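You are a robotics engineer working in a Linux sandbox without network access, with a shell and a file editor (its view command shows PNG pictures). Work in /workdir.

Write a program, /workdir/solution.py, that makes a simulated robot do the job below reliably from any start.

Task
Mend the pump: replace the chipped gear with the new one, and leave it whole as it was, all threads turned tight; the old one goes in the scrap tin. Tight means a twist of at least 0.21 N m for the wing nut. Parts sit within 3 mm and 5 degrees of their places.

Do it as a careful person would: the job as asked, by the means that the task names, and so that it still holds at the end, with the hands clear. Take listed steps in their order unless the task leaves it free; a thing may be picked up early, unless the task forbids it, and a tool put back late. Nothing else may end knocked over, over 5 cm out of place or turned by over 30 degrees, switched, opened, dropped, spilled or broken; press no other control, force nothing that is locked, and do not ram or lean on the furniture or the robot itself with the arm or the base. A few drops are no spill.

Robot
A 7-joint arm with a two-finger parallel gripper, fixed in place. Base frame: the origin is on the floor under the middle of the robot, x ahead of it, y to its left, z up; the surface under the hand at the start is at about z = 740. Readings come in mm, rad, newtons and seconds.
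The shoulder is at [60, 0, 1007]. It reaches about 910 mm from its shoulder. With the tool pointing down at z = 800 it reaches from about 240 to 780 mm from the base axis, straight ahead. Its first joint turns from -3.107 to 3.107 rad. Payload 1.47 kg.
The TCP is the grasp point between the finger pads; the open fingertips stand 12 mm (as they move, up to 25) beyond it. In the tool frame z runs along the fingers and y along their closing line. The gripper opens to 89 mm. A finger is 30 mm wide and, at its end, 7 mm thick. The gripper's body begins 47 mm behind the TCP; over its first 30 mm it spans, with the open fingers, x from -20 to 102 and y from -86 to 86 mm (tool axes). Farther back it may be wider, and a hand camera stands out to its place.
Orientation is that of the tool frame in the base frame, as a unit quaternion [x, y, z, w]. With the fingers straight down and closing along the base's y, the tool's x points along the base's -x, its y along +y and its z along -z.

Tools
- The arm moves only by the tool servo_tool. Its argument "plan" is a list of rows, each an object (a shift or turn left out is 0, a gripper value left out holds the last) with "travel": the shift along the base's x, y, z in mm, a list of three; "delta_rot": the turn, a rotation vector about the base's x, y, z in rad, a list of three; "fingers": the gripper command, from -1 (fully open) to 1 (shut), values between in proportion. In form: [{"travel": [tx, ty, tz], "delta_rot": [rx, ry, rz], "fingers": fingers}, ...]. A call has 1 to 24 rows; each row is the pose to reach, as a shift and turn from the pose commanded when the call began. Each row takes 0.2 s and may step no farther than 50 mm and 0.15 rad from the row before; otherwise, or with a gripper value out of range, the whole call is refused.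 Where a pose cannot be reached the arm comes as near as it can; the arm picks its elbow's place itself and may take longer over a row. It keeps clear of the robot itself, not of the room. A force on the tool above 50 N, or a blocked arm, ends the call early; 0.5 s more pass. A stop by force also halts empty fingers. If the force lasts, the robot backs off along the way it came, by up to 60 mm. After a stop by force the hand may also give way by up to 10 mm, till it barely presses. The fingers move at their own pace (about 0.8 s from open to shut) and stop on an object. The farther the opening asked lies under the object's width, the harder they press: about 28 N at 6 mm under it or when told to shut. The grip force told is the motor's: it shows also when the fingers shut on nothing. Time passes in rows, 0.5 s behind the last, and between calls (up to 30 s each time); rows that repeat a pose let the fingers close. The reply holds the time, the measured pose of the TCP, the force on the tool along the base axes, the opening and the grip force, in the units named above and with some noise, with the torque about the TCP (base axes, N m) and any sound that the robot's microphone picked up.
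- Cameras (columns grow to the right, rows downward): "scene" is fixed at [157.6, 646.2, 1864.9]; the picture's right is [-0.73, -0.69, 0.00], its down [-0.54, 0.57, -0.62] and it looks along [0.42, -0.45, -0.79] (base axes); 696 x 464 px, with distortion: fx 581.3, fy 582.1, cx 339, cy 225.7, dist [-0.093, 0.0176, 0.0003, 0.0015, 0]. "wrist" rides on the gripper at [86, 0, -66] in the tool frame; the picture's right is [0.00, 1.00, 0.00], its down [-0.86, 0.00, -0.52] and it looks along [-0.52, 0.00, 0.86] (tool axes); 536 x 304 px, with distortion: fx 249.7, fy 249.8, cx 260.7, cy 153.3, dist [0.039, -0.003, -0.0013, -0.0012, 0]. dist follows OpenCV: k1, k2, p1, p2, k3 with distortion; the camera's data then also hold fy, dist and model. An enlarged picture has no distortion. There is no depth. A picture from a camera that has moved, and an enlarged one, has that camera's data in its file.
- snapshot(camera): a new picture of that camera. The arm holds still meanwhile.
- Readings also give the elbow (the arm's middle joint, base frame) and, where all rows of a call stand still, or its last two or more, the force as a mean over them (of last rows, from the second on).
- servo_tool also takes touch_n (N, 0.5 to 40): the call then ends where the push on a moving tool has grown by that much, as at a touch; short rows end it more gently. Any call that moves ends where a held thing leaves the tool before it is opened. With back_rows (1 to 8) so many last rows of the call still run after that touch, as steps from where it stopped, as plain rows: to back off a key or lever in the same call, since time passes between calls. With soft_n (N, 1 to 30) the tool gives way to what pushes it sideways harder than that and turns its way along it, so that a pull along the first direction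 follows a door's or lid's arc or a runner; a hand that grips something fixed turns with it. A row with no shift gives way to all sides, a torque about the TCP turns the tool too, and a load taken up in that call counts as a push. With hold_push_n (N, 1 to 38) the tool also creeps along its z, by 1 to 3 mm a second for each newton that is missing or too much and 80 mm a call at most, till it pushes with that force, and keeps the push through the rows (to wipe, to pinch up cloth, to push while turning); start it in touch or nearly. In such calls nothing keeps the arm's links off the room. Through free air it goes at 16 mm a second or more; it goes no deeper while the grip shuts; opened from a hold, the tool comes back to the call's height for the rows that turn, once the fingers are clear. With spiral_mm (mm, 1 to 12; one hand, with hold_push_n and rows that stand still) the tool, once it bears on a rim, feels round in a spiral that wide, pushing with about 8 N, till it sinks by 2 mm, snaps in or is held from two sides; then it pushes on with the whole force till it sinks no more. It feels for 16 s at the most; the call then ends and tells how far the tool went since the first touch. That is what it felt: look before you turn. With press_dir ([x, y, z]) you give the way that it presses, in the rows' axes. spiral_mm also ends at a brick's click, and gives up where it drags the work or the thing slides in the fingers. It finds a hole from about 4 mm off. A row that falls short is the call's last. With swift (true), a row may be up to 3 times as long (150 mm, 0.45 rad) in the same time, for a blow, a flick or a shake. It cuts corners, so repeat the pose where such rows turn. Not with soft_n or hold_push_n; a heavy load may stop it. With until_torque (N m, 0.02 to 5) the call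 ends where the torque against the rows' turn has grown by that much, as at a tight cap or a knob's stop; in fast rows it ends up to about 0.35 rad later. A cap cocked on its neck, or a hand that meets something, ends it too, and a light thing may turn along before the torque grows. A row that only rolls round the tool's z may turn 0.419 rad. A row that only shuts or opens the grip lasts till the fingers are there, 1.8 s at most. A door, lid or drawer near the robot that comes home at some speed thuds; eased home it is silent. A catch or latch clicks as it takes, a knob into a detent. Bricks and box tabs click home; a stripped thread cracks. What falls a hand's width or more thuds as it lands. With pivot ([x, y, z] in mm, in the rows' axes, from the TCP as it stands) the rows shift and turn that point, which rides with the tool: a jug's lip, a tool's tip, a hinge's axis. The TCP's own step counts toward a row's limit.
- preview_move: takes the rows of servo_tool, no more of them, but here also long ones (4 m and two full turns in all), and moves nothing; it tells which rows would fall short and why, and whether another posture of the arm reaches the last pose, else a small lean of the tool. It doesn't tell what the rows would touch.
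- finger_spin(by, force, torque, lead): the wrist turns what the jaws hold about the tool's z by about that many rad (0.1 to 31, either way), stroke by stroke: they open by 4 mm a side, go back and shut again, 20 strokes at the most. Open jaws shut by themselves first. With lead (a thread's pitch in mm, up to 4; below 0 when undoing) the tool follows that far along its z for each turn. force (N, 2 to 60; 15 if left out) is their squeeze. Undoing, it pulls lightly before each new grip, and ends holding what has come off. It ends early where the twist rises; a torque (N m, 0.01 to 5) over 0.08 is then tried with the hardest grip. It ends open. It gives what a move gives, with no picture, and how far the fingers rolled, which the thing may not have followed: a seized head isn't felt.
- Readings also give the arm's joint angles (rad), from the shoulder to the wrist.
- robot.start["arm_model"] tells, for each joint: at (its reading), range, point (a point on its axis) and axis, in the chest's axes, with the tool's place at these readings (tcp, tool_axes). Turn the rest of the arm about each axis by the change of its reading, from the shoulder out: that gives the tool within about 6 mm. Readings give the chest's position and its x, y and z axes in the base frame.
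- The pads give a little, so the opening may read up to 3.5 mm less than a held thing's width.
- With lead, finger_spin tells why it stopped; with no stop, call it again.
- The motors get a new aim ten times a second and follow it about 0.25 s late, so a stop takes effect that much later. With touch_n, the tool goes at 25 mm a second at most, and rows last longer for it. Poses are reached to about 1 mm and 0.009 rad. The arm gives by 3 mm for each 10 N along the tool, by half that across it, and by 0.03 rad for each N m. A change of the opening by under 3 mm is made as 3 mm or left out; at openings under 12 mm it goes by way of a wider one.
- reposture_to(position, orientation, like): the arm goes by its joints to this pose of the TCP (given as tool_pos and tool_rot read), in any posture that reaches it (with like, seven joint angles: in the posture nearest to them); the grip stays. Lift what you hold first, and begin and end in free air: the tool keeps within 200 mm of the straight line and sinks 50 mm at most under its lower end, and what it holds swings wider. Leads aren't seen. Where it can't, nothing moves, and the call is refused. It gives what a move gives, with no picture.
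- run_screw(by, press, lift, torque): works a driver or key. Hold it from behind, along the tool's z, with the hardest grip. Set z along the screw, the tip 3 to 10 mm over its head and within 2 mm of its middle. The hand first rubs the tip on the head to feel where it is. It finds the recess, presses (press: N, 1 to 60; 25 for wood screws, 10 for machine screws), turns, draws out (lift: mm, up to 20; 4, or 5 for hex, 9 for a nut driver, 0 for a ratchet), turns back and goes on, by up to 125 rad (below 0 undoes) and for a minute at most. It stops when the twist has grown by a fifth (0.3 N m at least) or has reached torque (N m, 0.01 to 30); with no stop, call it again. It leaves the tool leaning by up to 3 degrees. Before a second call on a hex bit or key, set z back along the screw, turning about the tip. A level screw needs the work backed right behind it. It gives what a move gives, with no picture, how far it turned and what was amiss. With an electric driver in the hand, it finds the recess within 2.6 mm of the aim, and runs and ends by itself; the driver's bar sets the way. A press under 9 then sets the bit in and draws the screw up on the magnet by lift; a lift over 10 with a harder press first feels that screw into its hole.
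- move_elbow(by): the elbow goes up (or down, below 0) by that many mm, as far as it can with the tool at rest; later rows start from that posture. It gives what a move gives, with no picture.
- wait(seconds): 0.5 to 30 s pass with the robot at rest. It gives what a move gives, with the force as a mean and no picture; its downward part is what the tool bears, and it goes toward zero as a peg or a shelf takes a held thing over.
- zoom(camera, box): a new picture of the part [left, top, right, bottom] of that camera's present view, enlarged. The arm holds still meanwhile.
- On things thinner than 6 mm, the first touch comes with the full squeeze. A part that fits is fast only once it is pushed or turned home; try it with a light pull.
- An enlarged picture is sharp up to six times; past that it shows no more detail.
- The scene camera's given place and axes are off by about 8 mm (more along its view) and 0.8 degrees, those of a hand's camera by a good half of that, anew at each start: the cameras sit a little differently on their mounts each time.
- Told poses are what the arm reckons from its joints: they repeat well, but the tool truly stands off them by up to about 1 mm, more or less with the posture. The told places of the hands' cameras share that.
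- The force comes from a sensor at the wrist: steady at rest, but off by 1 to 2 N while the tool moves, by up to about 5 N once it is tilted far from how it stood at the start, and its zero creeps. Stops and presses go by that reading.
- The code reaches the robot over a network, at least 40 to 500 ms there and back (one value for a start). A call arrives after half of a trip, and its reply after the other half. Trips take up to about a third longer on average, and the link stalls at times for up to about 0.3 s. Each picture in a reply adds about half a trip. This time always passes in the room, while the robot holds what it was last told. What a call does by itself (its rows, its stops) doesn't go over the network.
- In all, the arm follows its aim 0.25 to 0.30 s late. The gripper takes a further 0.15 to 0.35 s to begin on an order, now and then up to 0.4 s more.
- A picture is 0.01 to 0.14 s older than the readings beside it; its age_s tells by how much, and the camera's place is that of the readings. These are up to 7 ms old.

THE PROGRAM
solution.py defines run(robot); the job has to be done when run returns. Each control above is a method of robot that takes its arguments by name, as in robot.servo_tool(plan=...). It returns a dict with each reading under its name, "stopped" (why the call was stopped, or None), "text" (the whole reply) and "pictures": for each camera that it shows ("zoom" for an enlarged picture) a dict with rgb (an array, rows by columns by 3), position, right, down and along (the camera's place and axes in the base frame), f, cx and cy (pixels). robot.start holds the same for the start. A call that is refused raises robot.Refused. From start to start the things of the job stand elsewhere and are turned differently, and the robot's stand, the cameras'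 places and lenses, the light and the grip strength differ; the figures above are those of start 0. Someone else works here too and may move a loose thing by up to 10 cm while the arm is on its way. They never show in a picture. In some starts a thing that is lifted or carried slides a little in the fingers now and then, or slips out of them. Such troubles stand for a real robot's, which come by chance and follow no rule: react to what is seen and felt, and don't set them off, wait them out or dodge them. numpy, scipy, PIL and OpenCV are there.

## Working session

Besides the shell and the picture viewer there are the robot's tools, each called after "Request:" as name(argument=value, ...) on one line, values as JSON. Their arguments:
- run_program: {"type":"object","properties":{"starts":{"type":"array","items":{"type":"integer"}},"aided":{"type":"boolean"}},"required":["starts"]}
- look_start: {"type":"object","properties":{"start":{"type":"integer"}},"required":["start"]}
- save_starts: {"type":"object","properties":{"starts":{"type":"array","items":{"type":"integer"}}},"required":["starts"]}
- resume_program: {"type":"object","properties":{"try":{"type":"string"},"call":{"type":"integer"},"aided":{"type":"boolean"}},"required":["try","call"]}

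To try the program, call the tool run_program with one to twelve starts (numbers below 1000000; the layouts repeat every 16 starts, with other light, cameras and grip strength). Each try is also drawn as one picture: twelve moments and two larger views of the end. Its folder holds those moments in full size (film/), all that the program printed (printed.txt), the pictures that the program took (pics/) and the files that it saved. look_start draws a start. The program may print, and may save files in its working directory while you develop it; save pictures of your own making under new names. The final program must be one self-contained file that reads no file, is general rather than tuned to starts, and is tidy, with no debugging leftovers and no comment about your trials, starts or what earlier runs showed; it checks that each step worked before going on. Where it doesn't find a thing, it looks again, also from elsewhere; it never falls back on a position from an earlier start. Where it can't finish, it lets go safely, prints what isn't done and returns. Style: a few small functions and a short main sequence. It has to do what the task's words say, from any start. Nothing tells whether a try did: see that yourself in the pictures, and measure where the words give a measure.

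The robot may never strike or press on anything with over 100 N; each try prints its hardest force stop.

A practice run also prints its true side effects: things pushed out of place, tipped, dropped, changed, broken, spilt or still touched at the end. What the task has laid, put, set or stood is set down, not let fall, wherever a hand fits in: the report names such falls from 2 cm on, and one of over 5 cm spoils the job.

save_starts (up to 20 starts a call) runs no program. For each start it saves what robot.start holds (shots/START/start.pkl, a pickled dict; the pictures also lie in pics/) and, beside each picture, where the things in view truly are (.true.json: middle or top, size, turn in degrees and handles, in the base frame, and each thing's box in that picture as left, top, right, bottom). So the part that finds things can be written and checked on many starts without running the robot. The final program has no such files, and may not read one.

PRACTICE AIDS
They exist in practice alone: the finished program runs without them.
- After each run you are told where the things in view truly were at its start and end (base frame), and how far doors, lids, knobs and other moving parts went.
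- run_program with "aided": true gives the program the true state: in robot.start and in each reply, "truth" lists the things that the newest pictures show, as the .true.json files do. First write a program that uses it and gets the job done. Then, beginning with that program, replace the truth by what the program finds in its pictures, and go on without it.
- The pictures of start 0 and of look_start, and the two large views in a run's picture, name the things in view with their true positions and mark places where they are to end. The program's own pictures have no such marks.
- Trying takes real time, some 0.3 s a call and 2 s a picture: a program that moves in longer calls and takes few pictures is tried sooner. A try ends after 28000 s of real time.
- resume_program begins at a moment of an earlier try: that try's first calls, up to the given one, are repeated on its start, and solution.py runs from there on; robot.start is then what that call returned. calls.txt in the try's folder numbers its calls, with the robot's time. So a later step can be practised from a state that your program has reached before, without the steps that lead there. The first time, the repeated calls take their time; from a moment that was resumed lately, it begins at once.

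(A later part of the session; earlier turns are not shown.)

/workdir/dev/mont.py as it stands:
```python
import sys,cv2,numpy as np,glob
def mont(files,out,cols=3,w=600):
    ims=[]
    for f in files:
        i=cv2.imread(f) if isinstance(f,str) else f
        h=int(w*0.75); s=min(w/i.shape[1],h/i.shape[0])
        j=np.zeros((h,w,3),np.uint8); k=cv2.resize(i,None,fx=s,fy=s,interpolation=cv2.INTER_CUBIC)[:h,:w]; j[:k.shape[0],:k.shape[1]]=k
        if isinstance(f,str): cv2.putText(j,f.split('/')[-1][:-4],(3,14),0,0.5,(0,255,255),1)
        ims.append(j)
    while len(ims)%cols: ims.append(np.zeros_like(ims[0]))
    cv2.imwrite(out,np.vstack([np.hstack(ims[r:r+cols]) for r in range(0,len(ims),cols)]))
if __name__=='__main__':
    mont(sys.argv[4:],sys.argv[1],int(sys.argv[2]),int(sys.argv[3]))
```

```bash
cd /workdir; cat src/vision.py src/hand.py
```

```text
from parts import *


# ---------------------------------------------------------------- seeing

COMPASS = circle(1, sides=16)[:8]


def camera_pose(picture):
    axes = np.column_stack([picture[key] for key in ("right", "down", "along")])
    return pose(picture["position"], turn=Rotation.from_matrix(axes).as_rotvec())


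def tones_of(rgb):
    """Brightness and two colour contrasts, on a log scale."""
    red, green, blue = cv2.split(np.log(rgb.astype(np.float32) + 20))
    return cv2.merge([(red + green + blue) / 3, red - blue, 0.8 * (red + blue - 2 * green)])


def fingers(tool, gap):
    return [(FINGER, tool @ pose((0, side * gap / 2, reach(gap)), PI / 2 - side * PI / 2)) for side in (1, -1)]


class View:
    """A picture without distortion, its colour gradients, and the shapes known to stand in the way."""

    def __init__(self, tones, camera, focus, middle, blockers=(), blur=1.0):
        self.tones, self.camera, self.focus, self.middle = tones, camera, focus, np.array(middle)
        self.blockers, self.size = list(blockers), np.array(tones.shape[1::-1])
        smooth = cv2.GaussianBlur(tones, (0, 0), blur)
        dx, dy = (cv2.Sobel(smooth, cv2.CV_32F, k, 1 - k, scale=1 / 8) for k in (1, 0))
        tensor = cv2.merge([(dx * dx).sum(2), (dx * dy).sum(2), (dy * dy).sum(2)])
        self.tensor = np.nan_to_num(tensor)
        self.grain = 2.5 * np.sqrt(np.nanmedian(np.append(tensor[..., 0] + tensor[..., 2], 0))) + 0.004

    @property
    def eye(self):
        return self.camera[:3, 3]

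    def project(self, points, camera=None):
        local = carry(inverse(self.camera if camera is None else camera), points)
        return local[..., :2] / np.maximum(local[..., 2:], 1) * self.focus + self.middle

    def scale(self, point):
        """Pixels per mm at that point."""
        return self.focus / max((point - self.eye) @ self.camera[:3, 2], 1)

    def behind(self, things):
        """The same picture, with those shapes in the way too."""
        view = copy(self)
        view.blockers = self.blockers + things
        return view

    def overhead(self, centre, half, pitch):
        """The level square around centre as seen straight down from the same place, at pitch mm per pixel."""
        steps = np.arange(-half, half, pitch)
        plane = centre + np.stack(np.broadcast_arrays(-steps[None], steps[:, None], 0), -1)
        tones = cv2.GaussianBlur(self.tones, (0, 0), max(0.4 * pitch * self.scale(centre), 0.3))
        for shape, where in self.blockers:
            for solid in shape.solids:
                outline = cv2.convexHull(self.project(carry(where, solid)).clip(-9999, 9999).astype(np.int32))
                cv2.fillConvexPoly(tones, outline, (np.nan,) * 3)
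        tones = cv2.remap(tones, self.project(plane).astype(np.float32), None, cv2.INTER_LINEAR,
                          borderValue=(np.nan,) * 3)
        offset = (self.eye - centre)[:2] * [-1, 1]
        flat = View(tones, pose(self.eye) @ FLIP, (self.eye[2] - centre[2]) / pitch, (half + offset) / pitch, blur=0.7)
        flat.plane = plane
        return flat

    def edges(self, shape, where, most):
        """The shape's visible edge points (its own frame), their pixels and their normals in the picture."""
        points, tangents = shape.outline(carry(inverse(where), self.eye), most)
        placed = carry(where, points)
        pixels = self.project(placed)
        keep = ((pixels > 2) & (pixels < self.size - 3)).all(1)
        for other, other_pose in self.blockers:
            back = inverse(other_pose)
            keep &= ~other.hides(carry(back, placed), carry(back, self.eye))
        along = self.project(carry(where, points + 0.1 * tangents)) - pixels
        return points[keep], pixels[keep], unit(along[keep])[:, ::-1] * [1, -1]

    def strength(self, tensor, normals):
        """Gradient across the normals, and from 0 to 1 how much that looks like an edge."""
        nx, ny = normals[..., 0], normals[..., 1]
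        across = np.maximum(tensor[..., 0] * nx * nx + 2 * tensor[..., 1] * nx * ny + tensor[..., 2] * ny * ny, 0)
        share = across / (tensor[..., 0] + tensor[..., 2] + 1e-9)
        return np.sqrt(across), share ** 3 * across / (across + self.grain ** 2)

    def match(self, pixels, normals, spread):
        """For each edge point the offset along its normal to the likeliest edge, and that edge's quality."""
        steps = np.arange(-int(2.5 * spread + 2), int(2.5 * spread + 2) + 1)
        line = (pixels[:, None] + steps[:, None] * normals[:, None]).astype(np.float32)
        slope, quality = self.strength(cv2.remap(self.tensor, line, None, cv2.INTER_LINEAR), normals[:, None])
        before, here, after = slope[:, :-2], slope[:, 1:-1], slope[:, 2:]
        offsets = steps[1:-1] + 0.5 * (after - before) / np.maximum(2 * here - before - after, 1e-9)
        quality = np.where((here >= before) & (here > after), quality[:, 1:-1], 0)
        best = (quality * np.sqrt(here) * np.exp(-0.5 * (steps[1:-1] / spread) ** 2)).argmax(1)
        rows = np.arange(len(best))
        return np.clip(offsets[rows, best], steps[0], steps[-1]), quality[rows, best]


def weakest(hits, normals, counts):
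    """The share of edge points that found an edge, for the direction in which fewest did. hits[k] sums up
    counts[k] points with the normal normals[k]."""
    weights = (COMPASS[::2] @ normals.T) ** 2
    return (np.tensordot(weights / np.maximum(weights @ counts, 15)[:, None], hits, 1)).min(0)


def score(shape, where, views):
    """From 0 to 1: how much of the shape's outline the views show at that pose."""
    hits, directions = [], []
    for view in views:
        _, pixels, normals = view.edges(shape, where, 900)
        if len(pixels):
            spread = max(0.8, 0.3 * view.scale(where[:3, 3]))
            offsets, quality = view.match(pixels, normals, spread)
            hits += list(quality * np.exp(-0.5 * (offsets / spread) ** 2))
            directions += list(normals)
    return weakest(np.array(hits), np.array(directions), np.ones(len(hits))) if hits else 0.0


def fit(shape, where, views, freedom, start=3.0):
    """Pull the shape's edges onto the pictures' edges, which lie up to about twice start (mm) off. freedom
    holds the expected error of its pose: three shifts and three turns, in the base frame. With six more the
    camera's own pose is refined as well. Returns the pose and the camera's correction."""
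    freedom = np.r_[freedom, np.zeros(12 - len(freedom))]
    total, free = np.zeros(12), np.flatnonzero(freedom)

    def poses(change):
        return nudged(where, change[:6]), pose(change[6:9], turn=change[9:])

    for spread in np.geomspace(start, 0.3, 4 + int(start ** 0.5 * 2)):
        placed, correction = poses(total)
        pairs = []
        for view in views:
            view = copy(view)
            told, view.camera = view.camera, view.camera @ correction
            points, pixels, normals = view.edges(shape, placed, 900)
            if len(points):
                px = max(spread * view.scale(where[:3, 3]), 0.8)
                offsets, quality = view.match(pixels, normals, px)
                pairs.append((view, told, points, normals / px, ((pixels * normals).sum(1) + offsets) / px, quality))
        if not pairs:
            break

        def misfit(change):
            moved, shift = poses(change)
            return np.concatenate([(view.project(carry(moved, points), told @ shift) * normals).sum(1) - aims
                                   for view, told, points, normals, aims, _ in pairs])

        quality, error = np.concatenate([pair[-1] for pair in pairs]), misfit(total)
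        slopes = np.column_stack([(misfit(total + 1e-3 * freedom * np.eye(12)[k]) - error) * 1e3 for k in free])
        step = np.zeros(len(free))
        for _ in range(4):
            weighted = slopes.T * (0.3 * quality / (1 + 4 * (error + slopes @ step) ** 2))
            step = -np.linalg.solve(weighted @ slopes + np.eye(len(free)), weighted @ error + total[free] / freedom[free])
        total[free] += step * freedom[free]
    return poses(total)


def guesses(shape, rests, view, centre, half, count=10):
    """Slide the shape, in each of its resting poses, over the level square around centre: the best places."""
    pitch, margin, tiles = shape.radius / 22, 50, int(np.ceil(half / 55))
    lift = UP * 0.6 * shape.corners[:, 2].max()
    flat = view.overhead(centre + lift, half + margin * pitch, pitch)
    layers = np.array([cv2.GaussianBlur(cv2.dilate(flat.strength(flat.tensor, normal)[1].astype(np.float32), None),
                                        (0, 0), 0.8) for normal in COMPASS])
    layers -= 0.7 * layers.mean(0)
    span, found = int(np.ceil(half / tiles / pitch)), []
    for x, y in product(half * ((2 * np.arange(tiles) + 1) / tiles - 1), repeat=2):
        for rest in rests:
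            where = pose(centre + [x, y, 0]) @ rest
            _, pixels, normals = flat.edges(shape, where, 160)
            turns = np.round(np.arctan2(normals[:, 1], normals[:, 0]) * 8 / PI).astype(int) % 8
            corners = np.clip(np.round(pixels).astype(int) - span, 0, flat.size - 2 * span)
            votes = np.zeros((8, 2 * span, 2 * span), np.float32)
            for k, (u, v) in zip(turns, corners):
                votes[k] += layers[k, v:v + 2 * span, u:u + 2 * span]
            _, best, _, (u, v) = cv2.minMaxLoc(weakest(votes, COMPASS, np.bincount(turns, minlength=8)))
            found.append((best, pose(((span - u) * pitch, (v - span) * pitch, 0)) @ where))
    kept = []
    for _, where in sorted(found, key=lambda pair: -pair[0]):
        near = [other for other in kept if apart(shape.middle(where), shape.middle(other)) < shape.radius]
        if len(near) < 4 and all(np.abs(where - other)[:3, :3].max() > 0.25 for other in near) and len(kept) < count:
            kept.append(where)
    return kept


def standouts(view, centre, half, size):
    """Places around centre where edges of all directions crowd as on a thing of that radius, the likeliest first."""
    flat = view.overhead(centre, half, 1.5)
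    xx, xy, yy = cv2.split(cv2.GaussianBlur(np.minimum(flat.tensor, 0.02).clip(-0.02), (0, 0), size / 4))
    crowd = np.sqrt(np.maximum((xx + yy) / 2 - np.hypot((xx - yy) / 2, xy), 0))
    peaks = (crowd == cv2.dilate(crowd, np.ones((int(size),) * 2))) & (crowd > 0.005)
    places = flat.plane[peaks]
    return places[np.argsort(-crowd[peaks] / (1 + np.linalg.norm(places - centre, axis=1) / half))]
from parts import *


# ---------------------------------------------------------------- moving

SHOULDER = np.array([60.0, 0.0, 1007.0])


def state(at, yaw, lean=(0, 0)):
    """A pose of the hand: the TCP, the wrist's yaw (not wrapped) and the lean about x and y."""
    return np.r_[at[:3], yaw, lean[:2]].astype(float)


def tool_pose(of):
    return pose(of[:3], of[3], (*of[4:], 0)) @ FLIP


def state_of(tool, near_yaw):
    upright = tool @ FLIP
    lean = unit(np.cross(UP, upright[:3, 2])) * tilt_of(upright)
    return state(tool[:3, 3], near_yaw + wrap(yaw_of(upright) - near_yaw), lean)


def raised(of, by):
    return of + [0, 0, by, 0, 0, 0]


def rolled(of, by):
    return of + [0, 0, 0, by, 0, 0]


def backed(of, by):
    """Drawn back along the fingers."""
    return of - np.r_[by * tool_pose(of)[:3, 2], 0, 0, 0]


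def bearing(point):
    return np.arctan2(point[1], point[0] - SHOULDER[0])


def wound(of):
    """The same pose with its yaw in the middle of the wrist's range."""
    return rolled(of, wrap(of[3] - bearing(of) + PI) + bearing(of) - PI - of[3])


def overreach(of):
    """By how many mm the wrist would be too far from the shoulder."""
    return np.linalg.norm(backed(of, 235)[:3] - SHOULDER) - 712


def drawn_in(of):
    """Shifted towards the robot as far as it takes to reach it."""
    while overreach(of) > 0 and apart(of, SHOULDER) > 300:
        of = of - np.r_[5 * unit(of[:2] - SHOULDER[:2]), 0, 0, 0, 0]
    return of


class Hand:
    """Keeps the commanded pose and the newest readings, and cuts paths into rows."""

    def __init__(self, robot):
        self.robot, self.reading = robot, robot.start
        self.aim = state_of(self.tool, 0.0)

    @property
    def tool(self):
        return pose(self.reading["tool_pos"], turn=Rotation.from_quat(self.reading["tool_rot"]).as_rotvec())

    @property
    def now(self):
        return state_of(self.tool, self.aim[3])

    @property
    def gap(self):
        return self.reading["finger_gap"]

    def call(self, control, **arguments):
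        reply = getattr(self.robot, control)(**arguments)
        if "tool_pos" in reply:
            self.reading = reply
        return reply

    def unfold(self, goal):
        """Go to the goal with the elbow up, from where the whole bench is in reach."""
        self.call("reposture_to", position=goal[:3].tolist(),
                  orientation=Rotation.from_matrix(tool_pose(goal)[:3, :3]).as_quat().tolist(),
                  like=[bearing(goal), 0.1, 0, 1.3, 0, 1.2, bearing(goal) - goal[3] - PI])
        self.aim = goal

    def move(self, *path, step=40.0, roll=0.4, settle=0, **options):
        """Follow a path of hand states and finger openings (mm). Returns why it ended early, or None."""
        rows, last = [], self.aim
        for item in path:
            if np.isscalar(item):
                rows.append((last, item))
                continue
            change = item - last
            only_rolls = np.abs(np.delete(change, 3)).max() < 1e-6
            turn = (abs(change[3]) + np.hypot(*change[4:])) / (roll if only_rolls else min(roll, 0.14))
            count = int(np.ceil(max(np.linalg.norm(change[:3]) / step, turn, 1e-9)))
            rows += [(last + change * (k + 1) / count, None) for k in range(count)]
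            last = item
        rows += [(last, None)] * settle
        while rows:
            count = next((k for k, (row, _) in enumerate(rows[:24]) if abs(row[3] - self.aim[3]) > 3.2), 24)
            trouble = self.send(rows[:count], options)
            if trouble:
                return trouble
            rows = rows[count:]
        return None

    def send(self, rows, options):
        back, plan = tool_pose(self.aim)[:3, :3].T, []
        for row, gap in rows:
            plan.append({"travel": (row - self.aim)[:3].tolist(),
                         "delta_rot": Rotation.from_matrix(tool_pose(row)[:3, :3] @ back).as_rotvec().tolist()})
            if gap is not None:
                plan[-1]["fingers"] = float(np.clip(1 - 2 * gap / 89, -1, 1))
        reply = self.call("servo_tool", plan=plan, **options)
        trouble = reply["stopped"] or ("out of reach" if "out of reach" in reply["text"] else None)
        line = np.array([self.aim] + [row for row, _ in rows])
        self.aim = line[-1]
        if trouble or "hold_push_n" in options:
            self.aim = state_of(self.tool, (line[:, 3].min() + line[:, 3].max()) / 2)
        if "on the row's line" in reply["text"]:
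            line = np.concatenate([np.linspace(a, b, 50) for a, b in zip(line, line[1:])])
            self.aim = line[np.linalg.norm((line - self.aim) * [1, 1, 1, 100, 100, 100], axis=1).argmin()]
        return trouble
```

```bash
cd /workdir; cat src/finding.py
```

```text
from vision import *
from hand import *


# ---------------------------------------------------------------- knowing where things are

SURE = 0.36                                     # the score from which a thing counts as seen


class Setback(Exception):
    """A step didn't work out and has to be tried again."""


class Bench:
    """The hand, the things and where they were last seen, and what the hand holds."""

    def __init__(self, robot):
        self.hand = Hand(robot)
        self.lens = robot.start["pictures"]["wrist"]
        self.mount, self.correction = inverse(self.hand.tool) @ camera_pose(self.lens), np.eye(4)
        self.cap = Part("shaft cap", CAP, 0, (0, 90, 180), (18, 0, 91), 9, (21.6, 2.5))
        self.pulley = Part("pulley", PULLEY, 0, (0, 36, 90, 180), (18, 0, 62), 38, (56, 12))
        self.nuts = [Part("wing nut", NUT, PI, (0, 105), (x, 0, 52), 12, (3.2, 11.5)) for x in (52, -52)]
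        self.cover = Part("cover", COVER, 2 * PI, (0,), (0, 0, 42), 58, (58, 2.5))
        self.old, self.new = (Part(name, GEAR, PI / 5, (0, 27.5, 90, 135), (-18, 0, 14), 28, (10, 30.5))
                              for name in ("chipped gear", "new gear"))
        self.new.seated = False
        self.parts = [self.cap, self.pulley, *self.nuts, self.cover, self.old, self.new]
        self.pump, self.tin = Thing("pump", self.assembly(), 2 * PI), Thing("scrap tin", TIN, PI)
        self.held, self.in_hand, self.chart, self.setbacks = None, None, None, 0

    def assembly(self):
        """The pump with those parts on it that show from outside."""
        fitted = [(part.shape, part.seat) for part in (self.cap, self.pulley, self.cover) if part.seated]
        return joined((BODY, pose()), *fitted, spacing=1.5)

    def place_pump(self, where):
        self.pump.pose = where
        for part in self.parts:
            if part.seated:
                part.pose, part.felt = where @ part.seat, True

    def things(self, but=None):
        """Shapes and poses of all that is known to be on the bench."""
        return [(BODY if thing is self.pump else thing.shape, thing.pose) for thing in [self.pump, self.tin] + self.parts
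                if thing.pose is not None and thing not in (but, self.held)]

    def load(self):
        return [(self.held.shape, self.hand.tool @ self.in_hand)] if self.held else []

    # ---- moving among them

    def move(self, *path, **options):
        """As Hand.move, but a stop that wasn't asked for, or a lost load, is a setback."""
        trouble, part = self.hand.move(*path, **options), self.held
        if part and ("left the tool" in (trouble or "") or self.hand.gap < 0.5 * part.width):
            self.held, part.pose = None, pose(np.r_[self.hand.now[:2], self.pump.pose[2, 3]])
            raise Setback(f"the {part.name} slipped out of the fingers")
        if trouble and (trouble == "out of reach" or not {"touch_n", "until_torque", "hold_push_n"} & set(options)):
            raise Setback(f"the arm stopped: {trouble}")
        return trouble

    def travel(self, goal, *opening):
        """Go to the goal over the top of everything."""
        here, goal = self.hand.aim, wound(goal)
        top = max([carry(where, shape.corners)[:, 2].max() for shape, where in self.things()], default=900)
        hang = max([30] + [self.hand.now[2] - shape.lowest(where) for shape, where in self.load()])
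        over = [drawn_in(raised(end, top + hang + 10 - end[2])) for end in (here, goal) if end[2] < top + hang + 9]
        self.move(*opening, *over, goal)

    def view_from(self, point, yaw, height, ahead=0.0):
        """Hold the hand that high above the point, and that far short of it."""
        self.travel(drawn_in(wound(state(carry(pose(point, yaw), (-ahead, 0, height)), yaw))))

    # ---- looking at them

    def look(self, point=None, half=None):
        """An enlarged wrist picture that shows half mm around the point, or all that the camera sees."""
        size = np.array(self.lens["rgb"].shape[1::-1])
        box = np.r_[0, 0, size]
        if point is not None:
            local = carry(inverse(self.hand.tool @ self.mount @ self.correction), point)
            pixel = local[:2] / max(local[2], 1) * self.lens["f"] + [self.lens["cx"], self.lens["cy"]]
            margin = np.clip(half * self.lens["f"] / max(local[2], 1), 25, size[1] / 2)
            pixel = np.clip(pixel, margin, size - margin)
            box = np.r_[pixel - margin, pixel + margin]
        picture = self.hand.call("zoom", camera="wrist", box=[int(edge) for edge in box])["pictures"]["zoom"]
        return View(tones_of(picture["rgb"]), camera_pose(picture) @ self.correction, picture["f"],
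                    (picture["cx"], picture["cy"]), fingers(self.hand.tool, self.hand.gap))

    def refine(self, thing, where, views, felt=False):
        """The thing's pose fitted to the views, and how surely all of them show it there."""
        others = [] if thing is self.pump else [pair for pair in self.things(thing) if pair[0] is not TIN]
        views = [view.behind(others + self.load()) for view in views]
        start = thing.shape.radius / 12 + 1
        if isinstance(thing, Part) and not felt:
            where = fit(thing.shape, where, views, [5, 5, 5, 0.1, 0.1, 0.2], start)[0]
        if tilt_of(where) < 0.08:
            where = pose(thing.shape.middle(where), yaw_of(where)) @ pose(-thing.shape.centre)
            where = fit(thing.shape, where, views, [5, 5, 0 if felt else 3, 0, 0, 0.2 if thing.period else 0], start)[0]
        return min(score(thing.shape, where, [view]) for view in views), where

    def recognise(self, thing, view, centre, half, least=SURE):
        """Find the thing in the view, resting within half mm of centre. Returns whether it is there."""
        found = [self.refine(thing, where, [view]) for where in guesses(thing.shape, thing.rests, view, centre, half)]
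        found = [(sure - 0.02 * tilt_of(where), where) for sure, where in found if not self.taken(thing, where)]
        sure, where = max(found, key=lambda pair: pair[0], default=(0, None))
        if sure > least:
            thing.pose, thing.felt = where, False
        return sure > least

    def taken(self, thing, where):
        """Whether another known part is already there."""
        middle = thing.shape.middle(where)
        return thing is not self.pump and any(shape is thing.shape and apart(shape.middle(at), middle) < 0.6 * shape.radius
                                              for shape, at in self.things(thing))

    def sight(self, thing):
        """Look for the thing where it should be, then close by. Returns the view if it was seen."""
        shape = thing.shape
        view = self.look(thing.middle, shape.radius + 20)
        sure, where = self.refine(thing, thing.pose, [view], thing.felt)
        foot = np.r_[thing.middle[:2], shape.lowest(thing.pose)]
        if sure < SURE + 0.1 and self.recognise(thing, view, foot, 40, max(SURE, sure + 0.08)):
            return view
        if sure > SURE:
            thing.pose = where
            return view
        return None

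    def search(self, thing, near):
        """Look the bench over from several places, and look closer at all that stands out."""
        radius = thing.shape.radius
        for shift, turn in [(0, -0.3), (0, -1.5), (220, -0.3), (-220, -0.3), (0, 1.5)]:
            centre = near + [0, shift, 0]
            self.move(89)
            self.view_from(centre, bearing(centre) + turn, 260, 70)
            wide = self.look().behind([] if thing is self.pump else self.things(thing))
            for place in standouts(wide, centre + UP * 15, 330, min(radius, 60))[:6]:
                if self.recognise(thing, self.look(place, 1.4 * radius + 15), place - UP * 15, 0.6 * radius + 15):
                    return
        raise Setback(f"the {thing.name} is nowhere to be seen")

    def find(self, thing, yaw, height=150):
        """Look at the thing from above, and search for it if it has gone. Returns the view."""
        if thing is self.pump:
            thing.shape = self.assembly()
        for _ in range(3):
            self.view_from(thing.middle, yaw, height)
            before, view = thing.middle, self.sight(thing)
            if view is None and self.held:
                raise Setback(f"the {thing.name} has gone from its place")
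            if view is None:
                self.search(thing, np.r_[before[:2], self.pump.pose[2, 3] - 4])
            if thing is self.pump:
                self.place_pump(thing.pose)
            if view and apart(before, thing.middle) < 15:
                return view
        raise Setback(f"the {thing.name} doesn't stay put")

    def inspect(self):
        """Measure how the held part sits in the fingers."""
        shape, tool = self.held.shape, self.hand.tool
        view = self.look(shape.middle(tool @ self.in_hand), shape.radius + 6)
        view.camera, view.blockers = inverse(tool) @ view.camera, fingers(np.eye(4), self.hand.gap)
        fits = [fit(shape, pose((0, 0, slip)) @ self.in_hand, [view], [1, 0.4, 2.5, 0.005, 0.06, 0.1], 2)[0]
                for slip in (0, -3, 3)]
        best = max(fits, key=lambda where: score(shape, where, [view]))
        if score(shape, best, [view]) > 0.25:
            self.in_hand = best

    def free_spot(self, part):
        """A bare, even place for the part, near the pump and well clear of everything."""
        tones, size = self.chart.tones, int(part.shape.radius) + 15
        disc = cv2.getStructuringElement(cv2.MORPH_ELLIPSE, (size, size))
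        spread = sum(cv2.dilate(cv2.medianBlur(np.nan_to_num(sign * tones, nan=9), 5), disc) for sign in (1, -1)).max(2)
        spread += np.nan_to_num(abs(tones[..., 1] - np.nanmedian(tones[..., 1])))
        spots, spread = self.chart.plane[::5, ::5].reshape(-1, 3), spread[::5, ::5].ravel()
        taken = np.vstack([carry(where, shape.points[::20]) for shape, where in self.things()])
        room = KDTree(taken[:, :2]).query(spots[:, :2])[0] - part.shape.radius
        out, away = (np.linalg.norm((spots - point)[:, :2], axis=1) for point in (SHOULDER, self.pump.middle))
        cost = 400 * spread + away + 6 * np.maximum(70 - room, 0) + 10 * np.maximum(abs(out - 480) - 160, 0)
        return spots[np.argsort(cost)[8 * self.setbacks]]
```

```bash
cd /workdir; cat src/skills.py src/job.py
```

```text
from finding import *


# ---------------------------------------------------------------- choosing a pose for the hand

SPARE = 16                                      # how much wider than a part the fingers open


def hand_boxes(gap):
    """Low and high corners of boxes round one half of the hand, in the tool frame."""
    y, tip = gap / 2, reach(gap)
    return np.array([[(-15, y, tip - 12), (15, y + 7, tip)], [(-15, y, tip - 40), (15, y + 14, tip - 12)],
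                     [(-20, y, -47), (20, y + 40, tip - 40)], [(-20, -1, -77), (102, 86, -47)],
                     [(-50, -1, -300), (105, 86, -77)]])


def easiest(bench, options, part, floor):
    """Of the (cost, tool pose) options the one that the arm reaches best without touching anything."""
    boxes = hand_boxes(part.width + SPARE)
    corners = np.array([corner for low, high in boxes for corner in product(*zip(low, high))])
    corners = np.vstack([corners, corners * [1, -1, 1]])
    points = np.vstack([carry(where, shape.points[::2]) for shape, where in bench.things(part)])
    liked = yaw_of(bench.pump.pose) + PI + (0, -0.9, 0.9)[bench.setbacks % 3]
    ranked = []
    for cost, tool in options:
        goal = wound(state_of(tool, 0))
        lean = np.hypot(*goal[4:])
        if overreach(goal) < 0 and abs(goal[3] - bearing(goal) + PI) < 2.8 - lean and carry(tool, corners)[:, 2].min() > floor:
            ranked.append((cost + 3 * abs(wrap(goal[3] - liked)), goal))
    best, choice = np.inf, None
    for cost, goal in sorted(ranked, key=lambda pair: pair[0]):
        if cost >= best:
            break
        local = carry(inverse(tool_pose(goal)), points)
        local[:, 1] = abs(local[:, 1])
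        clear = np.maximum(boxes[:, 0] - local[:, None], local[:, None] - boxes[:, 1]).max(2).min(1)
        cost += 0.2 * (np.maximum(3 - clear, 0) ** 2).sum()
        if cost < best:
            best, choice = cost, goal
    if choice is None:
        raise Setback(f"the hand can't get there with the {part.name}")
    return choice


def plan_grip(bench, part):
    """The hand's state for gripping the part where it is."""
    spins = (0, PI) if part.period > 1 else np.arange(20) * PI / 10
    options = [(60 * abs(pitch), part.pose @ pose(UP * (part.tips + 15 * abs(np.sin(pitch))), spin)
                @ pose(turn=(0, pitch, 0)) @ pose(UP * reach(part.width)) @ FLIP)
               for spin in spins for pitch in (0, -0.25, 0.25, -0.5, 0.5)]
    return easiest(bench, options, part, part.shape.lowest(part.pose))


def plan_rest(bench, spots):
    """The hand's state for standing the held part on one of the spots, as upright as it goes."""
    part, hold = bench.held, inverse(bench.in_hand)
    square = pose(yaw=np.arctan2(hold[0, 1], hold[1, 1]))
    options = []
    for pitch, yaw in product(np.linspace(-0.6, 0.6, 13), np.arange(12) * PI / 6):
        turned = pose(yaw=yaw + yaw_of(bench.pump.pose)) @ pose(turn=(0, pitch, 0)) @ square
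        turned[:3, 3] = -np.r_[part.shape.middle(turned)[:2], part.shape.lowest(turned)]
        options += [(60 * abs(pitch) + 0.1 * apart(spot, spots[0]), pose(spot) @ turned @ hold) for spot in spots]
    return easiest(bench, options, part, spots[0][2])


# ---------------------------------------------------------------- taking and putting down

def grasp(bench, part):
    """Look at the part from above and again from close by, and shut the fingers on it."""
    bench.move(part.width + SPARE)
    far = bench.find(part, plan_grip(bench, part)[3])
    goal = plan_grip(bench, part)
    hold = inverse(part.pose) @ tool_pose(goal)
    if abs(goal[3] - bench.hand.aim[3]) > 0.4:
        bench.travel(backed(goal, 70))
    bench.move(backed(goal, 70), backed(goal, 34))
    sure, where = bench.refine(part, part.pose, [far, bench.look(part.middle, part.shape.radius + 8)], part.felt)
    if sure < SURE - 0.06:
        raise Setback(f"the {part.name} has moved")
    part.pose, goal = where, state_of(where @ hold, goal[3])
    bench.move(backed(goal, 24))
    if bench.move(goal, step=5, settle=1, touch_n=5) and np.linalg.norm((bench.hand.now - goal)[:3]) > 3:
        raise Setback(f"something is in the way at the {part.name}")
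    bench.move(0)
    if abs(bench.hand.gap - part.width) > 2:
        raise Setback(f"the fingers missed the {part.name}")


def take(bench, part):
    """Grip the part, free it and lift it."""
    grasp(bench, part)
    on_pump = apart(part.pose[:3, 3], (bench.pump.pose @ part.seat)[:3, 3]) < 5
    if part in bench.nuts and on_stud(bench, part):
        unscrew(bench, part)
    bench.in_hand = inverse(bench.hand.tool) @ part.pose
    bench.in_hand[1, 3] = 0
    bench.held, part.seated = part, False
    bench.move(raised(bench.hand.aim, 8 + part.slide * on_pump), step=6)
    bench.move(drawn_in(raised(bench.hand.aim, 25)))
    bench.inspect()


def let_go(bench):
    part, bench.held = bench.held, None
    part.pose = bench.hand.tool @ bench.in_hand
    part.felt = tilt_of(part.pose) < 0.08
    bench.move(part.width + SPARE, bench.hand.aim, backed(bench.hand.aim, 36), step=18)


def set_down(bench, spots):
    """Lower the held part on one of the spots till it touches, and let go."""
    goal = plan_rest(bench, spots)
    bench.travel(drawn_in(raised(goal, 40)))
    bench.move(raised(goal, 16))
    if not bench.move(raised(goal, -22), step=3, touch_n=3):
        raise Setback("there is nothing to set it on")
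    let_go(bench)


def park(bench):
    set_down(bench, [bench.free_spot(bench.held)])


# ---------------------------------------------------------------- wing nuts

def on_stud(bench, nut):
    at = carry(inverse(bench.pump.pose), nut.pose[:3, 3])
    return apart(np.abs(at), np.abs(nut.seat[:3, 3])) < 4


def is_fast(bench):
    """Whether what the fingers hold withstands a light pull."""
    hand, before = bench.hand, bench.hand.now[2]
    bench.move(raised(hand.aim, 3), settle=1)
    risen = hand.now[2] - before
    bench.move(raised(hand.aim, -3))
    return risen < 1.5


def stroke(bench, nut, way, **options):
    """Turn the gripped nut by about half a turn, off (1) or on (-1), after a new grip if the wrist needs it."""
    hand = bench.hand
    end = bearing(hand.aim) - 3 + 1.6 * way
    if (end - hand.aim[3]) * way < 0.5:
        tips = max(nut.pose[2, 3] + nut.tips, bench.pump.pose[2, 3] + 65.3)
        grip = state((*nut.pose[:2, 3], tips + reach(nut.width)), hand.aim[3])
        again = rolled(grip, -way * PI)
        bench.move(14, raised(grip, 9), raised(again, 9), again, again, 0)
        if abs(hand.gap - nut.width) > 1.5:
            raise Setback("the fingers missed the wings")
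    start = hand.aim[3]
    stopped = bench.move(rolled(hand.aim, end - start), **options)
    turned = hand.aim[3] - start
    nut.pose = pose(nut.pose[:3, 3] + UP * turned / (2 * PI), yaw_of(nut.pose) + turned)      # 1 mm pitch
    return stopped


def unscrew(bench, nut):
    for _ in range(20):
        if nut.pose[2, 3] > (bench.pump.pose @ nut.seat)[2, 3] + 4 and not is_fast(bench):
            return
        stroke(bench, nut, 1)
    raise Setback("the wing nut doesn't come off")


def tighten(bench):
    """Turn on in small steps till the twist is well over 0.21 N m. Returns whether it got there."""
    twists = [0.0]
    for _ in range(14):
        bench.move(rolled(bench.hand.aim, -0.05), settle=1)
        twists.append(bench.hand.reading["wrist_torque"][2])
        if min(twists[-2:]) > 0.3:
            return True
    return False


def screw_on(bench, nut):
    """Turn the nut, which rests on its stud, down tight."""
    top, tight, caught = nut.pose[2, 3], (bench.pump.pose @ nut.seat)[2, 3], False
    for _ in range(24):
        if stroke(bench, nut, -1, until_torque=0.15, roll=0.4 if nut.pose[2, 3] > tight + 2 else 0.2) and tighten(bench):
            return
        caught = caught or is_fast(bench)
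        if not caught:
            nut.pose[2, 3] = top
    raise Setback("the wing nut doesn't get tight")


# ---------------------------------------------------------------- fitting

def mesh(bench, view):
    """Turn the gear's seat so that its teeth fall between those of the drive gear."""
    starts = [bench.pump.pose @ pose((18, 0, 14.3), k * PI / 20) for k in range(4)]
    fits = [fit(DRIVE, where, [view], [0.3, 0.3, 0, 0, 0, 0.2], 2)[0] for where in starts]
    drive = max(fits, key=lambda where: score(DRIVE, where, [view]))
    bench.new.seat = pose(bench.new.seat[:3, 3], PI / 10 - yaw_of(inverse(bench.pump.pose) @ drive))


def push_in(bench, goal, short):
    """Lower the held part towards the goal, feeling for the way if it stops more than short mm above it."""
    hand, sway = bench.hand, 4 / bench.held.shape.radius

    def arrives():
        bench.move(np.r_[hand.aim[:2], goal[2] - 5, hand.aim[3:]], step=3, touch_n=4)
        return hand.now[2] - goal[2] < short

    if arrives() or arrives():
        return
    for _ in range(2):
        bench.move(settle=2, hold_push_n=8, spiral_mm=3)
        if arrives():
            return
        bench.move(rolled(hand.aim, sway), rolled(hand.aim, -sway), hand.aim, roll=sway / 4, hold_push_n=4)
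        if arrives():
            return
    bench.move(raised(hand.aim, bench.held.slide + 8), step=6)
    raise Setback(f"the {bench.held.name} doesn't go in")


def insert(bench, part):
    """Bring the held part over its seat and slide it down."""
    view = bench.find(bench.pump, yaw_of(bench.pump.pose) + PI)
    if part is bench.new:
        mesh(bench, view.behind(bench.load()))
    spins = np.arange(0, 2 * PI - 0.01, part.period if part in (bench.new, bench.cover) else PI / 10)
    seat = bench.pump.pose @ part.seat
    goal = easiest(bench, [(0, seat @ pose(yaw=spin) @ inverse(bench.in_hand)) for spin in spins], part, seat[2, 3] - 9)
    bench.travel(raised(goal, part.slide + 20))
    bench.move(raised(goal, part.slide + 6), settle=1)
    push_in(bench, goal, 8 if part in (bench.cap, *bench.nuts) else 3.5)


def snap_on(bench):
    for force in (10, 15, 20):
        bench.move(raised(bench.hand.aim, -14), step=2, touch_n=force)
    if not is_fast(bench):
        raise Setback("the cap doesn't hold")
    bench.move(raised(bench.hand.aim, -8), step=2, touch_n=12)
from skills import *


# ---------------------------------------------------------------- the job

def calibrate(bench):
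    """Find the pump, and from four views and a touch on its cap both its place and the camera's true one."""
    pump, hand = bench.pump, bench.hand
    bench.search(pump, np.array([600.0, 150.0, 750.0]))
    views = []
    for k, side in enumerate((35, -35, -35, 35)):
        yaw = bearing(pump.middle) - 0.3 - k * PI / 2
        bench.view_from(carry(pose(pump.middle, yaw), (0, side, 0)), yaw, 105, 10)
        views.append(bench.look(pump.middle, 75))
    loose = [6, 6, 6, 0.02, 0.02, 0.02]
    where, correction = fit(pump.shape, pump.pose, views, [5, 5, 3, 0, 0, 0.05] + loose, 6)
    top = state(carry(where, (18, 0, 107 + reach(0))), hand.aim[3])
    bench.travel(raised(top, 14), 0)
    if not bench.move(raised(top, -12), step=2, touch_n=2):
        raise Setback("the pump isn't where it was seen")
    where[2, 3] += hand.now[2] - top[2]
    bench.move(raised(top, 30))
    where, correction = fit(pump.shape, where, views, [5, 5, 0, 0, 0, 0.05] + loose, 6)
    for view in views:
        view.camera = view.camera @ correction
    if min(score(pump.shape, where, [view]) for view in views) < SURE:
        raise Setback("the views of the pump disagree")
    bench.correction, pump.felt = bench.correction @ correction, True
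    bench.place_pump(where)


def survey(bench):
    """Chart the bench before the pump, and find the tin and the new gear."""
    foot = bench.pump.pose[:3, 3] - 4 * UP
    before = foot - np.r_[170 * unit((foot - SHOULDER)[:2]), 0]
    bench.move(89)
    bench.view_from(before, bearing(before) - 0.3, 290, 60)
    bench.chart = bench.look().overhead(before, 300, 2.0)
    for thing in (bench.tin, bench.new):
        bench.search(thing, carry(bench.pump.pose, (-170, 0, -4)))


def take_off(bench, part):
    bench.find(bench.pump, yaw_of(bench.pump.pose) + PI)
    take(bench, part)
    park(bench)


def scrap(bench, gear):
    """Stand the gear in the tin and see that it is there."""
    tin = bench.tin
    take(bench, gear)
    bench.find(tin, bearing(tin.middle) - 1.2, 190)
    set_down(bench, [carry(tin.pose, (x, y, 4)) for x in (0, -30, 30) for y in (0, -16, 16)])
    bench.find(gear, bearing(tin.middle) - 1.2)
    if (np.abs(carry(inverse(tin.pose), gear.middle)) > (55, 40, 35)).any():
        raise Setback("the chipped gear isn't in the tin")


def put_on(bench, part):
    """Fit the part to the pump, make it fast, and see that it sits right."""
    take(bench, part)
    while np.arccos(-bench.in_hand[2, 2].clip(-1, 1)) > 0.12:
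        park(bench)
        take(bench, part)
    insert(bench, part)
    if part is bench.cap:
        snap_on(bench)
    if part in bench.nuts:
        bench.held, part.pose = None, bench.hand.tool @ bench.in_hand
        screw_on(bench, part)
        bench.held, bench.in_hand = part, inverse(bench.hand.tool) @ part.pose
    let_go(bench)
    if not bench.sight(part) or not sits(bench, part):
        raise Setback(f"the {part.name} doesn't sit right")
    part.seated = True


def sits(bench, part):
    off = inverse(bench.pump.pose @ part.seat) @ part.pose
    return np.linalg.norm(off[:3, 3]) < 2.5 and tilt_of(off) < 0.08


def free_hand(bench):
    """After a setback: put down what is held, or else open the fingers and draw them back."""
    if bench.held:
        park(bench)
    else:
        bench.move(min(bench.hand.gap + SPARE, 89), bench.hand.aim, drawn_in(backed(bench.hand.aim, 40)))


def persist(bench, step, *arguments):
    """Do a step, again after each setback. Returns whether it worked."""
    for bench.setbacks in range(7):
        try:
            if bench.setbacks:
                free_hand(bench)
            bench.hand.call("move_elbow", by=150)
            step(bench, *arguments)
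            return True
        except (Setback, bench.hand.robot.Refused) as setback:
            print(f"Setback: {setback}.")
    return False


def run(robot):
    bench = Bench(robot)
    bench.hand.unfold(state((430, 130, 1050), 0))
    outer = [bench.cap, bench.pulley, *bench.nuts, bench.cover]
    steps = ([("find the pump", calibrate), ("find the tin and the new gear", survey)]
             + [(f"take off the {part.name}", take_off, part) for part in outer]
             + [("put the chipped gear in the tin", scrap, bench.old)]
             + [(f"fit the {part.name}", put_on, part) for part in [bench.new, *outer[::-1]]])
    while steps and persist(bench, *steps[0][1:]):
        steps.pop(0)
    persist(bench, free_hand)
    bench.hand.move(drawn_in(raised(bench.hand.aim, 80)))
    print("Not done: " + ", ".join(step[0] for step in steps) + "." if steps else "The pump is mended.")
```

```bash
cd /workdir; cat dev/mk.sh dev/dbg.py dev/rp.py; cat dev/ik.py | head -80
```

```text
#!/bin/sh
cd /workdir; python dev/build.py solution.py src/geom.py src/parts.py src/vision.py src/hand.py src/finding.py src/skills.py src/job.py "$@"
python -m pyflakes solution.py 2>/dev/null; wc -l solution.py
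import pickle, time, traceback, builtins
LOG = open('log.txt', 'w', buffering=1)
def log(*a): builtins.print(*a, file=LOG)
def print(*a): builtins.print(*a); log('!!', *a)
def brief(r):
    s = '; '.join(l for l in r['text'].split('\n') if not l.startswith(('chest', 'elbow', 'joint angles', 'tool_rot', 'joints allow', 'mean force')))
    for a, b in (('ft_force', 'F'), ('wrist_torque', 'T'), ('finger_gap', 'gap'), ('finger_force', 'gf'), ('tool_pos', 'p'), ('clock: ', ''), ('the force on the tool changed by as much as was asked', 'touch'), ("the commanded pose now lies on the row's line, as far along as the tool got", 'online')): s = s.replace(a, b)
    return s
_call = Hand.call
COUNT = [0, 0]; TRUTH = []; DBG = {}
def call(self, control, **k):
    r = _call(self, control, **k); COUNT[0] += 1
    if r.get('truth'): TRUTH[:] = r['truth']
    if control not in ('zoom', 'snapshot'):
        n = self.now
        log('#%d' % COUNT[0], control.replace('servo_tool', ''), {a: b for a, b in k.items() if a not in ('plan', 'position', 'orientation', 'like')} or '', brief(r), 'yaw %.0f lean %.0f j1 %.1f' % (np.degrees(n[3]), np.degrees(np.hypot(*n[4:])), self.reading['joint angles'][0]))
    else:
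        COUNT[1] += 1; pic = r['pictures']['zoom']; b = DBG.get('bench')
        log('#%d' % COUNT[0], 'zoom d%03d' % COUNT[1])
        pickle.dump(dict(pic=pic, truth=r.get('truth'), last={k: v for k, v in self.reading.items() if k != 'pictures'}, correction=b.correction, state=snap(b)), open('d%03d.pkl' % COUNT[1], 'wb'))
    return r
Hand.call = call
KEYS = ['cap', 'pulley', 'nut0', 'nut1', 'cover', 'old', 'new', 'pump', 'tin']
def snap(b):
    ts = b.parts + [b.pump, b.tin]
    return dict(pose={k: t.pose for k, t in zip(KEYS, ts)}, felt={k: t.felt for k, t in zip(KEYS, ts)}, seated={k: t.seated for k, t in zip(KEYS, b.parts)}, held=KEYS[ts.index(b.held)] if b.held else None, in_hand=b.in_hand)
NAMES = {'shaft cap': 'yellow shaft cap', 'pulley': 'belt pulley', 'cover': 'pump cover', 'pump': 'pump body'}
def versus(thing, where):
    m = thing.shape.middle(where) if thing.name != 'pump' else carry(where, (0, 0, 32))
    s = '%s at %s yaw %.1f tilt %.1f' % (thing.name, m.round(1), np.degrees(yaw_of(where)), np.degrees(tilt_of(where)))
    ts = sorted([t for t in TRUTH if t['name'] == NAMES.get(thing.name, thing.name)], key=lambda t: np.linalg.norm(m - t['centre']))
    return s + (' | err %s yaw %s tilt %s' % ((m - ts[0]['centre']).round(1), ts[0]['yaw'], ts[0]['tilt']) if ts else '')
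def wrap_method(name, after):
    f = getattr(Bench, name)
    def g(self, *a, **k):
        DBG['bench'] = self; t = time.process_time(); r = f(self, *a, **k); after(self, r, time.process_time() - t, *a); return r
    setattr(Bench, name, g)
wrap_method('__init__', lambda *a: None)
def _ref(b, r, t, thing, where, views, felt=False):
    if DBG.get('rec') is None: log('    REFINE%d%s %.2f' % (len(views), 'f' * bool(felt), r[0]), versus(thing, r[1]))
    else: DBG['rec'].append((round(float(r[0]), 2), int(np.degrees(tilt_of(r[1])))))
wrap_method('refine', _ref)
_recognise = Bench.recognise
def recognise(b, thing, view, centre, half, *a):
    DBG['rec'] = []; t = time.process_time(); r = _recognise(b, thing, view, centre, half, *a); rec = sorted(DBG.pop('rec'), reverse=True)[:4]
    log('    RECOG', r, thing.name, centre.round(), rec, '%.1fs' % (time.process_time() - t), versus(thing, thing.pose) if r else ''); return r
Bench.recognise = recognise
wrap_method('inspect', lambda b, r, t: log('    INHAND', b.in_hand[:3, 3].round(1), 'pitch %.1f' % np.degrees(np.arctan2(b.in_hand[0, 2], -b.in_hand[2, 2])), versus(b.held, b.hand.tool @ b.in_hand)))
wrap_method('free_spot', lambda b, r, t, p: log('    SPOT', r.round(), '%.1fs' % t))
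wrap_method('place_pump', lambda b, r, t, w: log('    PUMP', versus(b.pump, w), b.correction[:3, 3].round(1)))
_persist = persist
def persist(bench, step, *a):
    log('=====', step.__name__, *[x.name for x in a]); return _persist(bench, step, *a)
_run = run
def run(robot):
    try: _run(robot)
    except Exception: log(traceback.format_exc()); raise
"""replay helpers for runs of the real program"""
from data import *
import vision as V, finding as F, time
from finding import *
KEYS = ['cap', 'pulley', 'nut0', 'nut1', 'cover', 'old', 'new', 'pump', 'tin']
class R: start=pickle.load(open('/workdir/shots/0/start.pkl','rb'))
B=Bench(R); TH=dict(zip(KEYS,B.parts+[B.pump,B.tin]))
def get(run,n): return load('%s/d%03d.pkl'%(run,n))[0]
def restore(d):
    s=d['state']
    for k,t in TH.items():
        t.pose=s['pose'][k]; t.felt=s.get('felt',{}).get(k,False)
        if k in s['seated']: t.seated=s['seated'][k]
    B.held=TH.get(s['held']); B.in_hand=s['in_hand']; B.hand.reading=d['last']; B.correction=d['correction']
    return mkview(V,d,d['correction'])
def show(run,ns,keys,out='m1.png',cols=3,scale=1.2):
    ims=[]
    for n in ns:
        d=get(run,n); v=restore(d)
        im=draw(v,[(TH[k].shape,TH[k].pose) for k in keys if TH[k].pose is not None],scale); cv2.putText(im,'%s %d'%(run,n),(5,15),0,.5,(255,255,255)); ims.append(im)
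    grid(ims,out,cols)
if __name__=='__main__':
    show(sys.argv[1],[int(x) for x in sys.argv[2].split(',')],sys.argv[3].split(',') if len(sys.argv)>3 else [])
from rp import *
M=R.start['arm_model']; AT=np.array(M['at']); AX=unit(np.array(M['axis'])); PT=np.array(M['point'])+[0,0,1007]; RG=np.array(M['range'])
T0=np.eye(4); T0[:3,:3]=np.array(M['tool_axes']).T; T0[:3,3]=np.array(M['tcp'])+[0,0,1007]
def fk(q):
    T=np.eye(4); ax=[];pt=[]
    for a,p,d in zip(AX,PT,q-AT):
        ax.append(T[:3,:3]@a); pt.append(carry(T,p)); T=T@pose(p)@pose(turn=a*d)@pose(-p)
    return T@T0,np.array(ax),np.array(pt)
def ik(q,goal):
    for _ in range(30):
        T,ax,pt=fk(q); e=np.r_[(goal-T)[:3,3]/300,Rotation.from_matrix(goal[:3,:3]@T[:3,:3].T).as_rotvec()]
        if abs(e).max()<1e-4: break
        J=np.vstack([np.cross(ax,T[:3,3]-pt).T/300,ax.T]); q=np.clip(q+J.T@np.linalg.solve(J@J.T+1e-4*np.eye(6),e),*RG.T)
    return q,abs(e).max(),pt
if __name__=='__main__':
  for at in [(400,150),(430,330),(520,0),(540,400)]:
    az=bearing(at)
    for d in (-120,-90,-60,-30,0,30,60,90,120):
        yaw=az-PI+np.radians(d); g=state_of(pose((*at,765),yaw)@pose(turn=(0,1.22,0))@FLIP,yaw)
        q=np.array([az,.1,0,1.5,0,1.2,az-yaw-PI]); a=state((*at,900),yaw); b=g.copy(); b[2]=900; worst=0;step=0
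        q,_,_=ik(q,tool_pose(a))
        for s in np.r_[np.linspace(a,b,12),np.linspace(b,g,5)]:
            q2,e,pt=ik(q,tool_pose(s)); worst=max(worst,e); step=max(step,abs(q2-q).max()); q=q2
        print(at,d,'cam up' if tool_pose(g)[2,0]>0 else 'cam down',q.round(2),'err %.3f step %.2f'%(worst,step),'wrist',pt[5].round(),'elbow',pt[3].round())
```

```bash
cd /workdir; cat dev/data.py dev/build.py; ls runs | tail -40; du -sh runs; df -h . | tail -1; cat shots/0/pics/*scene*.true.json 2>/dev/null | head -c 2500; ls shots/0 shots/0/pics
```

```text
import pickle,glob,numpy as np,cv2,sys
sys.path.insert(0,'/workdir/dev')
from mont import mont
def load(pat): return [dict(pickle.load(open(f,'rb')),file=f) for f in sorted(glob.glob('/workdir/runs/'+pat))]
def bgr(d): return d['pic']['rgb'][...,::-1].copy()
def grid(ims,out,cols,scale=1):
    ims=[cv2.resize(i,None,fx=scale,fy=scale,interpolation=cv2.INTER_CUBIC if scale>1 else cv2.INTER_AREA) for i in ims]
    h=max(i.shape[0] for i in ims); w=max(i.shape[1] for i in ims)
    ims=[np.pad(i,((0,h-i.shape[0]),(0,w-i.shape[1]),(0,0))) for i in ims]
    while len(ims)%cols: ims.append(np.zeros_like(ims[0]))
    cv2.imwrite(out,np.vstack([np.hstack(ims[r:r+cols]) for r in range(0,len(ims),cols)]))
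sys.path.insert(0,'/workdir/src')
from scipy.spatial.transform import Rotation
def toolpose(last):
    T=np.eye(4); T[:3,:3]=Rotation.from_quat(last['tool_rot']).as_matrix(); T[:3,3]=last['tool_pos']; return T
def undist(pic):
    if pic.get('dist') is None: return pic
    K=np.array([[pic['f'],0,pic['cx']],[0,pic['fy'],pic['cy']],[0,0,1]]); K2=K.copy(); K2[1,1]=pic['f']
    return dict(pic,rgb=cv2.undistort(pic['rgb'],K,np.array(pic['dist']),None,K2),dist=None)
def mkview(V,d,mount=None):
    p=undist(d['pic']); v=V.View(V.tones_of(p['rgb']),V.camera_pose(p)@(np.eye(4) if mount is None else mount),p['f'],(p['cx'],p['cy']),V.fingers(toolpose(d['last']),d['last']['finger_gap'])); v.picture=p; v.tool=toolpose(d['last']); return v
def draw(view,items,scale=2,blockers=()):
    im=cv2.resize(view.picture['rgb'][...,::-1],None,fx=scale,fy=scale,interpolation=cv2.INTER_CUBIC)
    for shape,where in items:
        _,px,_=view.edges(shape,where,4000)
        for u,v in (px+.5)*scale-.5: cv2.circle(im,(int(round(u*4)),int(round(v*4))),3,(0,255,0),-1,cv2.LINE_AA,2)
    return im
def tr(d,name): return [t for t in d['truth'] if t['name']==name]
def rectify(view,where,z,half,ppm=8):
    x,y=np.meshgrid(np.arange(-half[0]*ppm,half[0]*ppm)/ppm,np.arange(-half[1]*ppm,half[1]*ppm)/ppm)
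    P=np.stack([x,y,np.full_like(x,z)],-1)@where[:3,:3].T+where[:3,3]
    im=cv2.remap(view.picture['rgb'][...,::-1].copy(),view.project(P).astype(np.float32),None,cv2.INTER_CUBIC)
    g=im.copy()
    for k in range(-half[0]//5*5,half[0],5): cv2.line(g,(int((k+half[0])*ppm),0),(int((k+half[0])*ppm),9999),(255,255,0) if k%10==0 else (255,0,0),1); cv2.putText(im,str(k),(int((k+half[0])*ppm),12),0,.35,(255,255,255)) if k%10==0 else 0
    for k in range(-half[1]//5*5,half[1],5): cv2.line(g,(0,int((k+half[1])*ppm)),(9999,int((k+half[1])*ppm)),(255,255,0) if k%10==0 else (255,0,0),1); cv2.putText(im,str(k),(0,int((k+half[1])*ppm)),0,.35,(255,255,255)) if k%10==0 else 0
    return cv2.addWeighted(im,.75,g,.25,0)
#!/usr/bin/env python3
"""build.py out file... : concatenate sources, dropping imports of each other"""
import sys,re
out,*fs=sys.argv[1:]
txt=''
for f in fs:
    s=open(f).read()
    s=re.sub(r'^from (geom|parts|vision|hand|finding|skills|job|dbg) import \*\n+','',s,flags=re.M)
    txt+=('\n\n' if txt else '')+s.rstrip('\n')+'\n'
open(out,'w').write(txt)
002_start1
003_start1
004_start1
006_start1
007_start1
008_start1
009_start1
010_start1
011_start0
012_start33
012_start34
012_start36
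012_start38
012_start39
012_start40
012_start43
012_start44
012_start45
012_start46
012_start47
012_start48
013_start0
014_start34
014_start49
014_start50
014_start51
014_start52
014_start53
014_start54
014_start55
014_start56
014_start57
014_start58
014_start59
015_start0
015_start1
016_start0
016_start1
016_start2
016_start6
1.2G	runs
/dev/vda        252G  2.6G   79G   4% /
{"time_s": 0.0, "things": [{"name": "new gear", "centre": [545.0, -81.0, 774.0], "size": [42.0, 40.0, 44.0], "yaw": -129.0, "tilt": 0, "foot_top_z": [752.0, 796.0], "box": [418, 236, 435, 255]}, {"name": "pump cover", "centre": [585.0, 180.0, 804.0], "size": [126.0, 58.0, 20.0], "yaw": -90.0, "tilt": 0, "foot_top_z": [794.0, 814.0], "box": [314, 276, 362, 322]}, {"name": "belt pulley", "centre": [585.0, 198.0, 828.0], "size": [56.0, 56.0, 28.0], "yaw": -90.0, "tilt": 0, "foot_top_z": [814.0, 842.0], "box": [319, 282, 346, 310]}, {"name": "wing nut", "centre": [585.0, 232.0, 813.0], "size": [30.0, 14.0, 18.0], "yaw": -90.0, "tilt": 0, "foot_top_z": [804.0, 822.0], "box": [315, 306, 326, 316]}, {"name": "wing nut", "centre": [585.0, 128.0, 813.0], "size": [30.0, 14.0, 18.0], "yaw": -90.0, "tilt": 0, "foot_top_z": [804.0, 822.0], "box": [349, 275, 360, 285]}, {"name": "yellow shaft cap", "centre": [585.0, 198.0, 851.0], "size": [22.0, 22.0, 16.0], "yaw": -90.0, "tilt": 0, "foot_top_z": [843.0, 859.0], "box": [327, 285, 338, 298]}, {"name": "tin", "top": [690.0, -70.0, 756.0], "size": [124.0, 94.0], "yaw": -90.0}, {"name": "pump body", "centre": [585.0, 180.0, 784.0], "size": [160.0, 104.0, 64.0], "yaw": -90.0, "tilt": 0, "foot_top_z": [752.0, 816.0], "box": [296, 273, 378, 347]}, {"name": "pump parts board", "centre": [625.0, 180.0, 751.0], "size": [780.0, 310.0, 22.0], "yaw": -90.0, "tilt": 0, "foot_top_z":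 [740.0, 762.0], "box": [140, 171, 482, 473]}, {"name": "scrap tin", "centre": [690.0, -70.0, 767.0], "size": [130.0, 100.0, 30.0], "yaw": -90.0, "tilt": 0, "foot_top_z": [752.0, 782.0], "box": [346, 188, 408, 243]}]}shots/0:
pics
start.pkl

shots/0/pics:
000_scene.json
000_scene.png
000_scene.true.json
000_wrist.json
000_wrist.png
000_wrist.true.json
```

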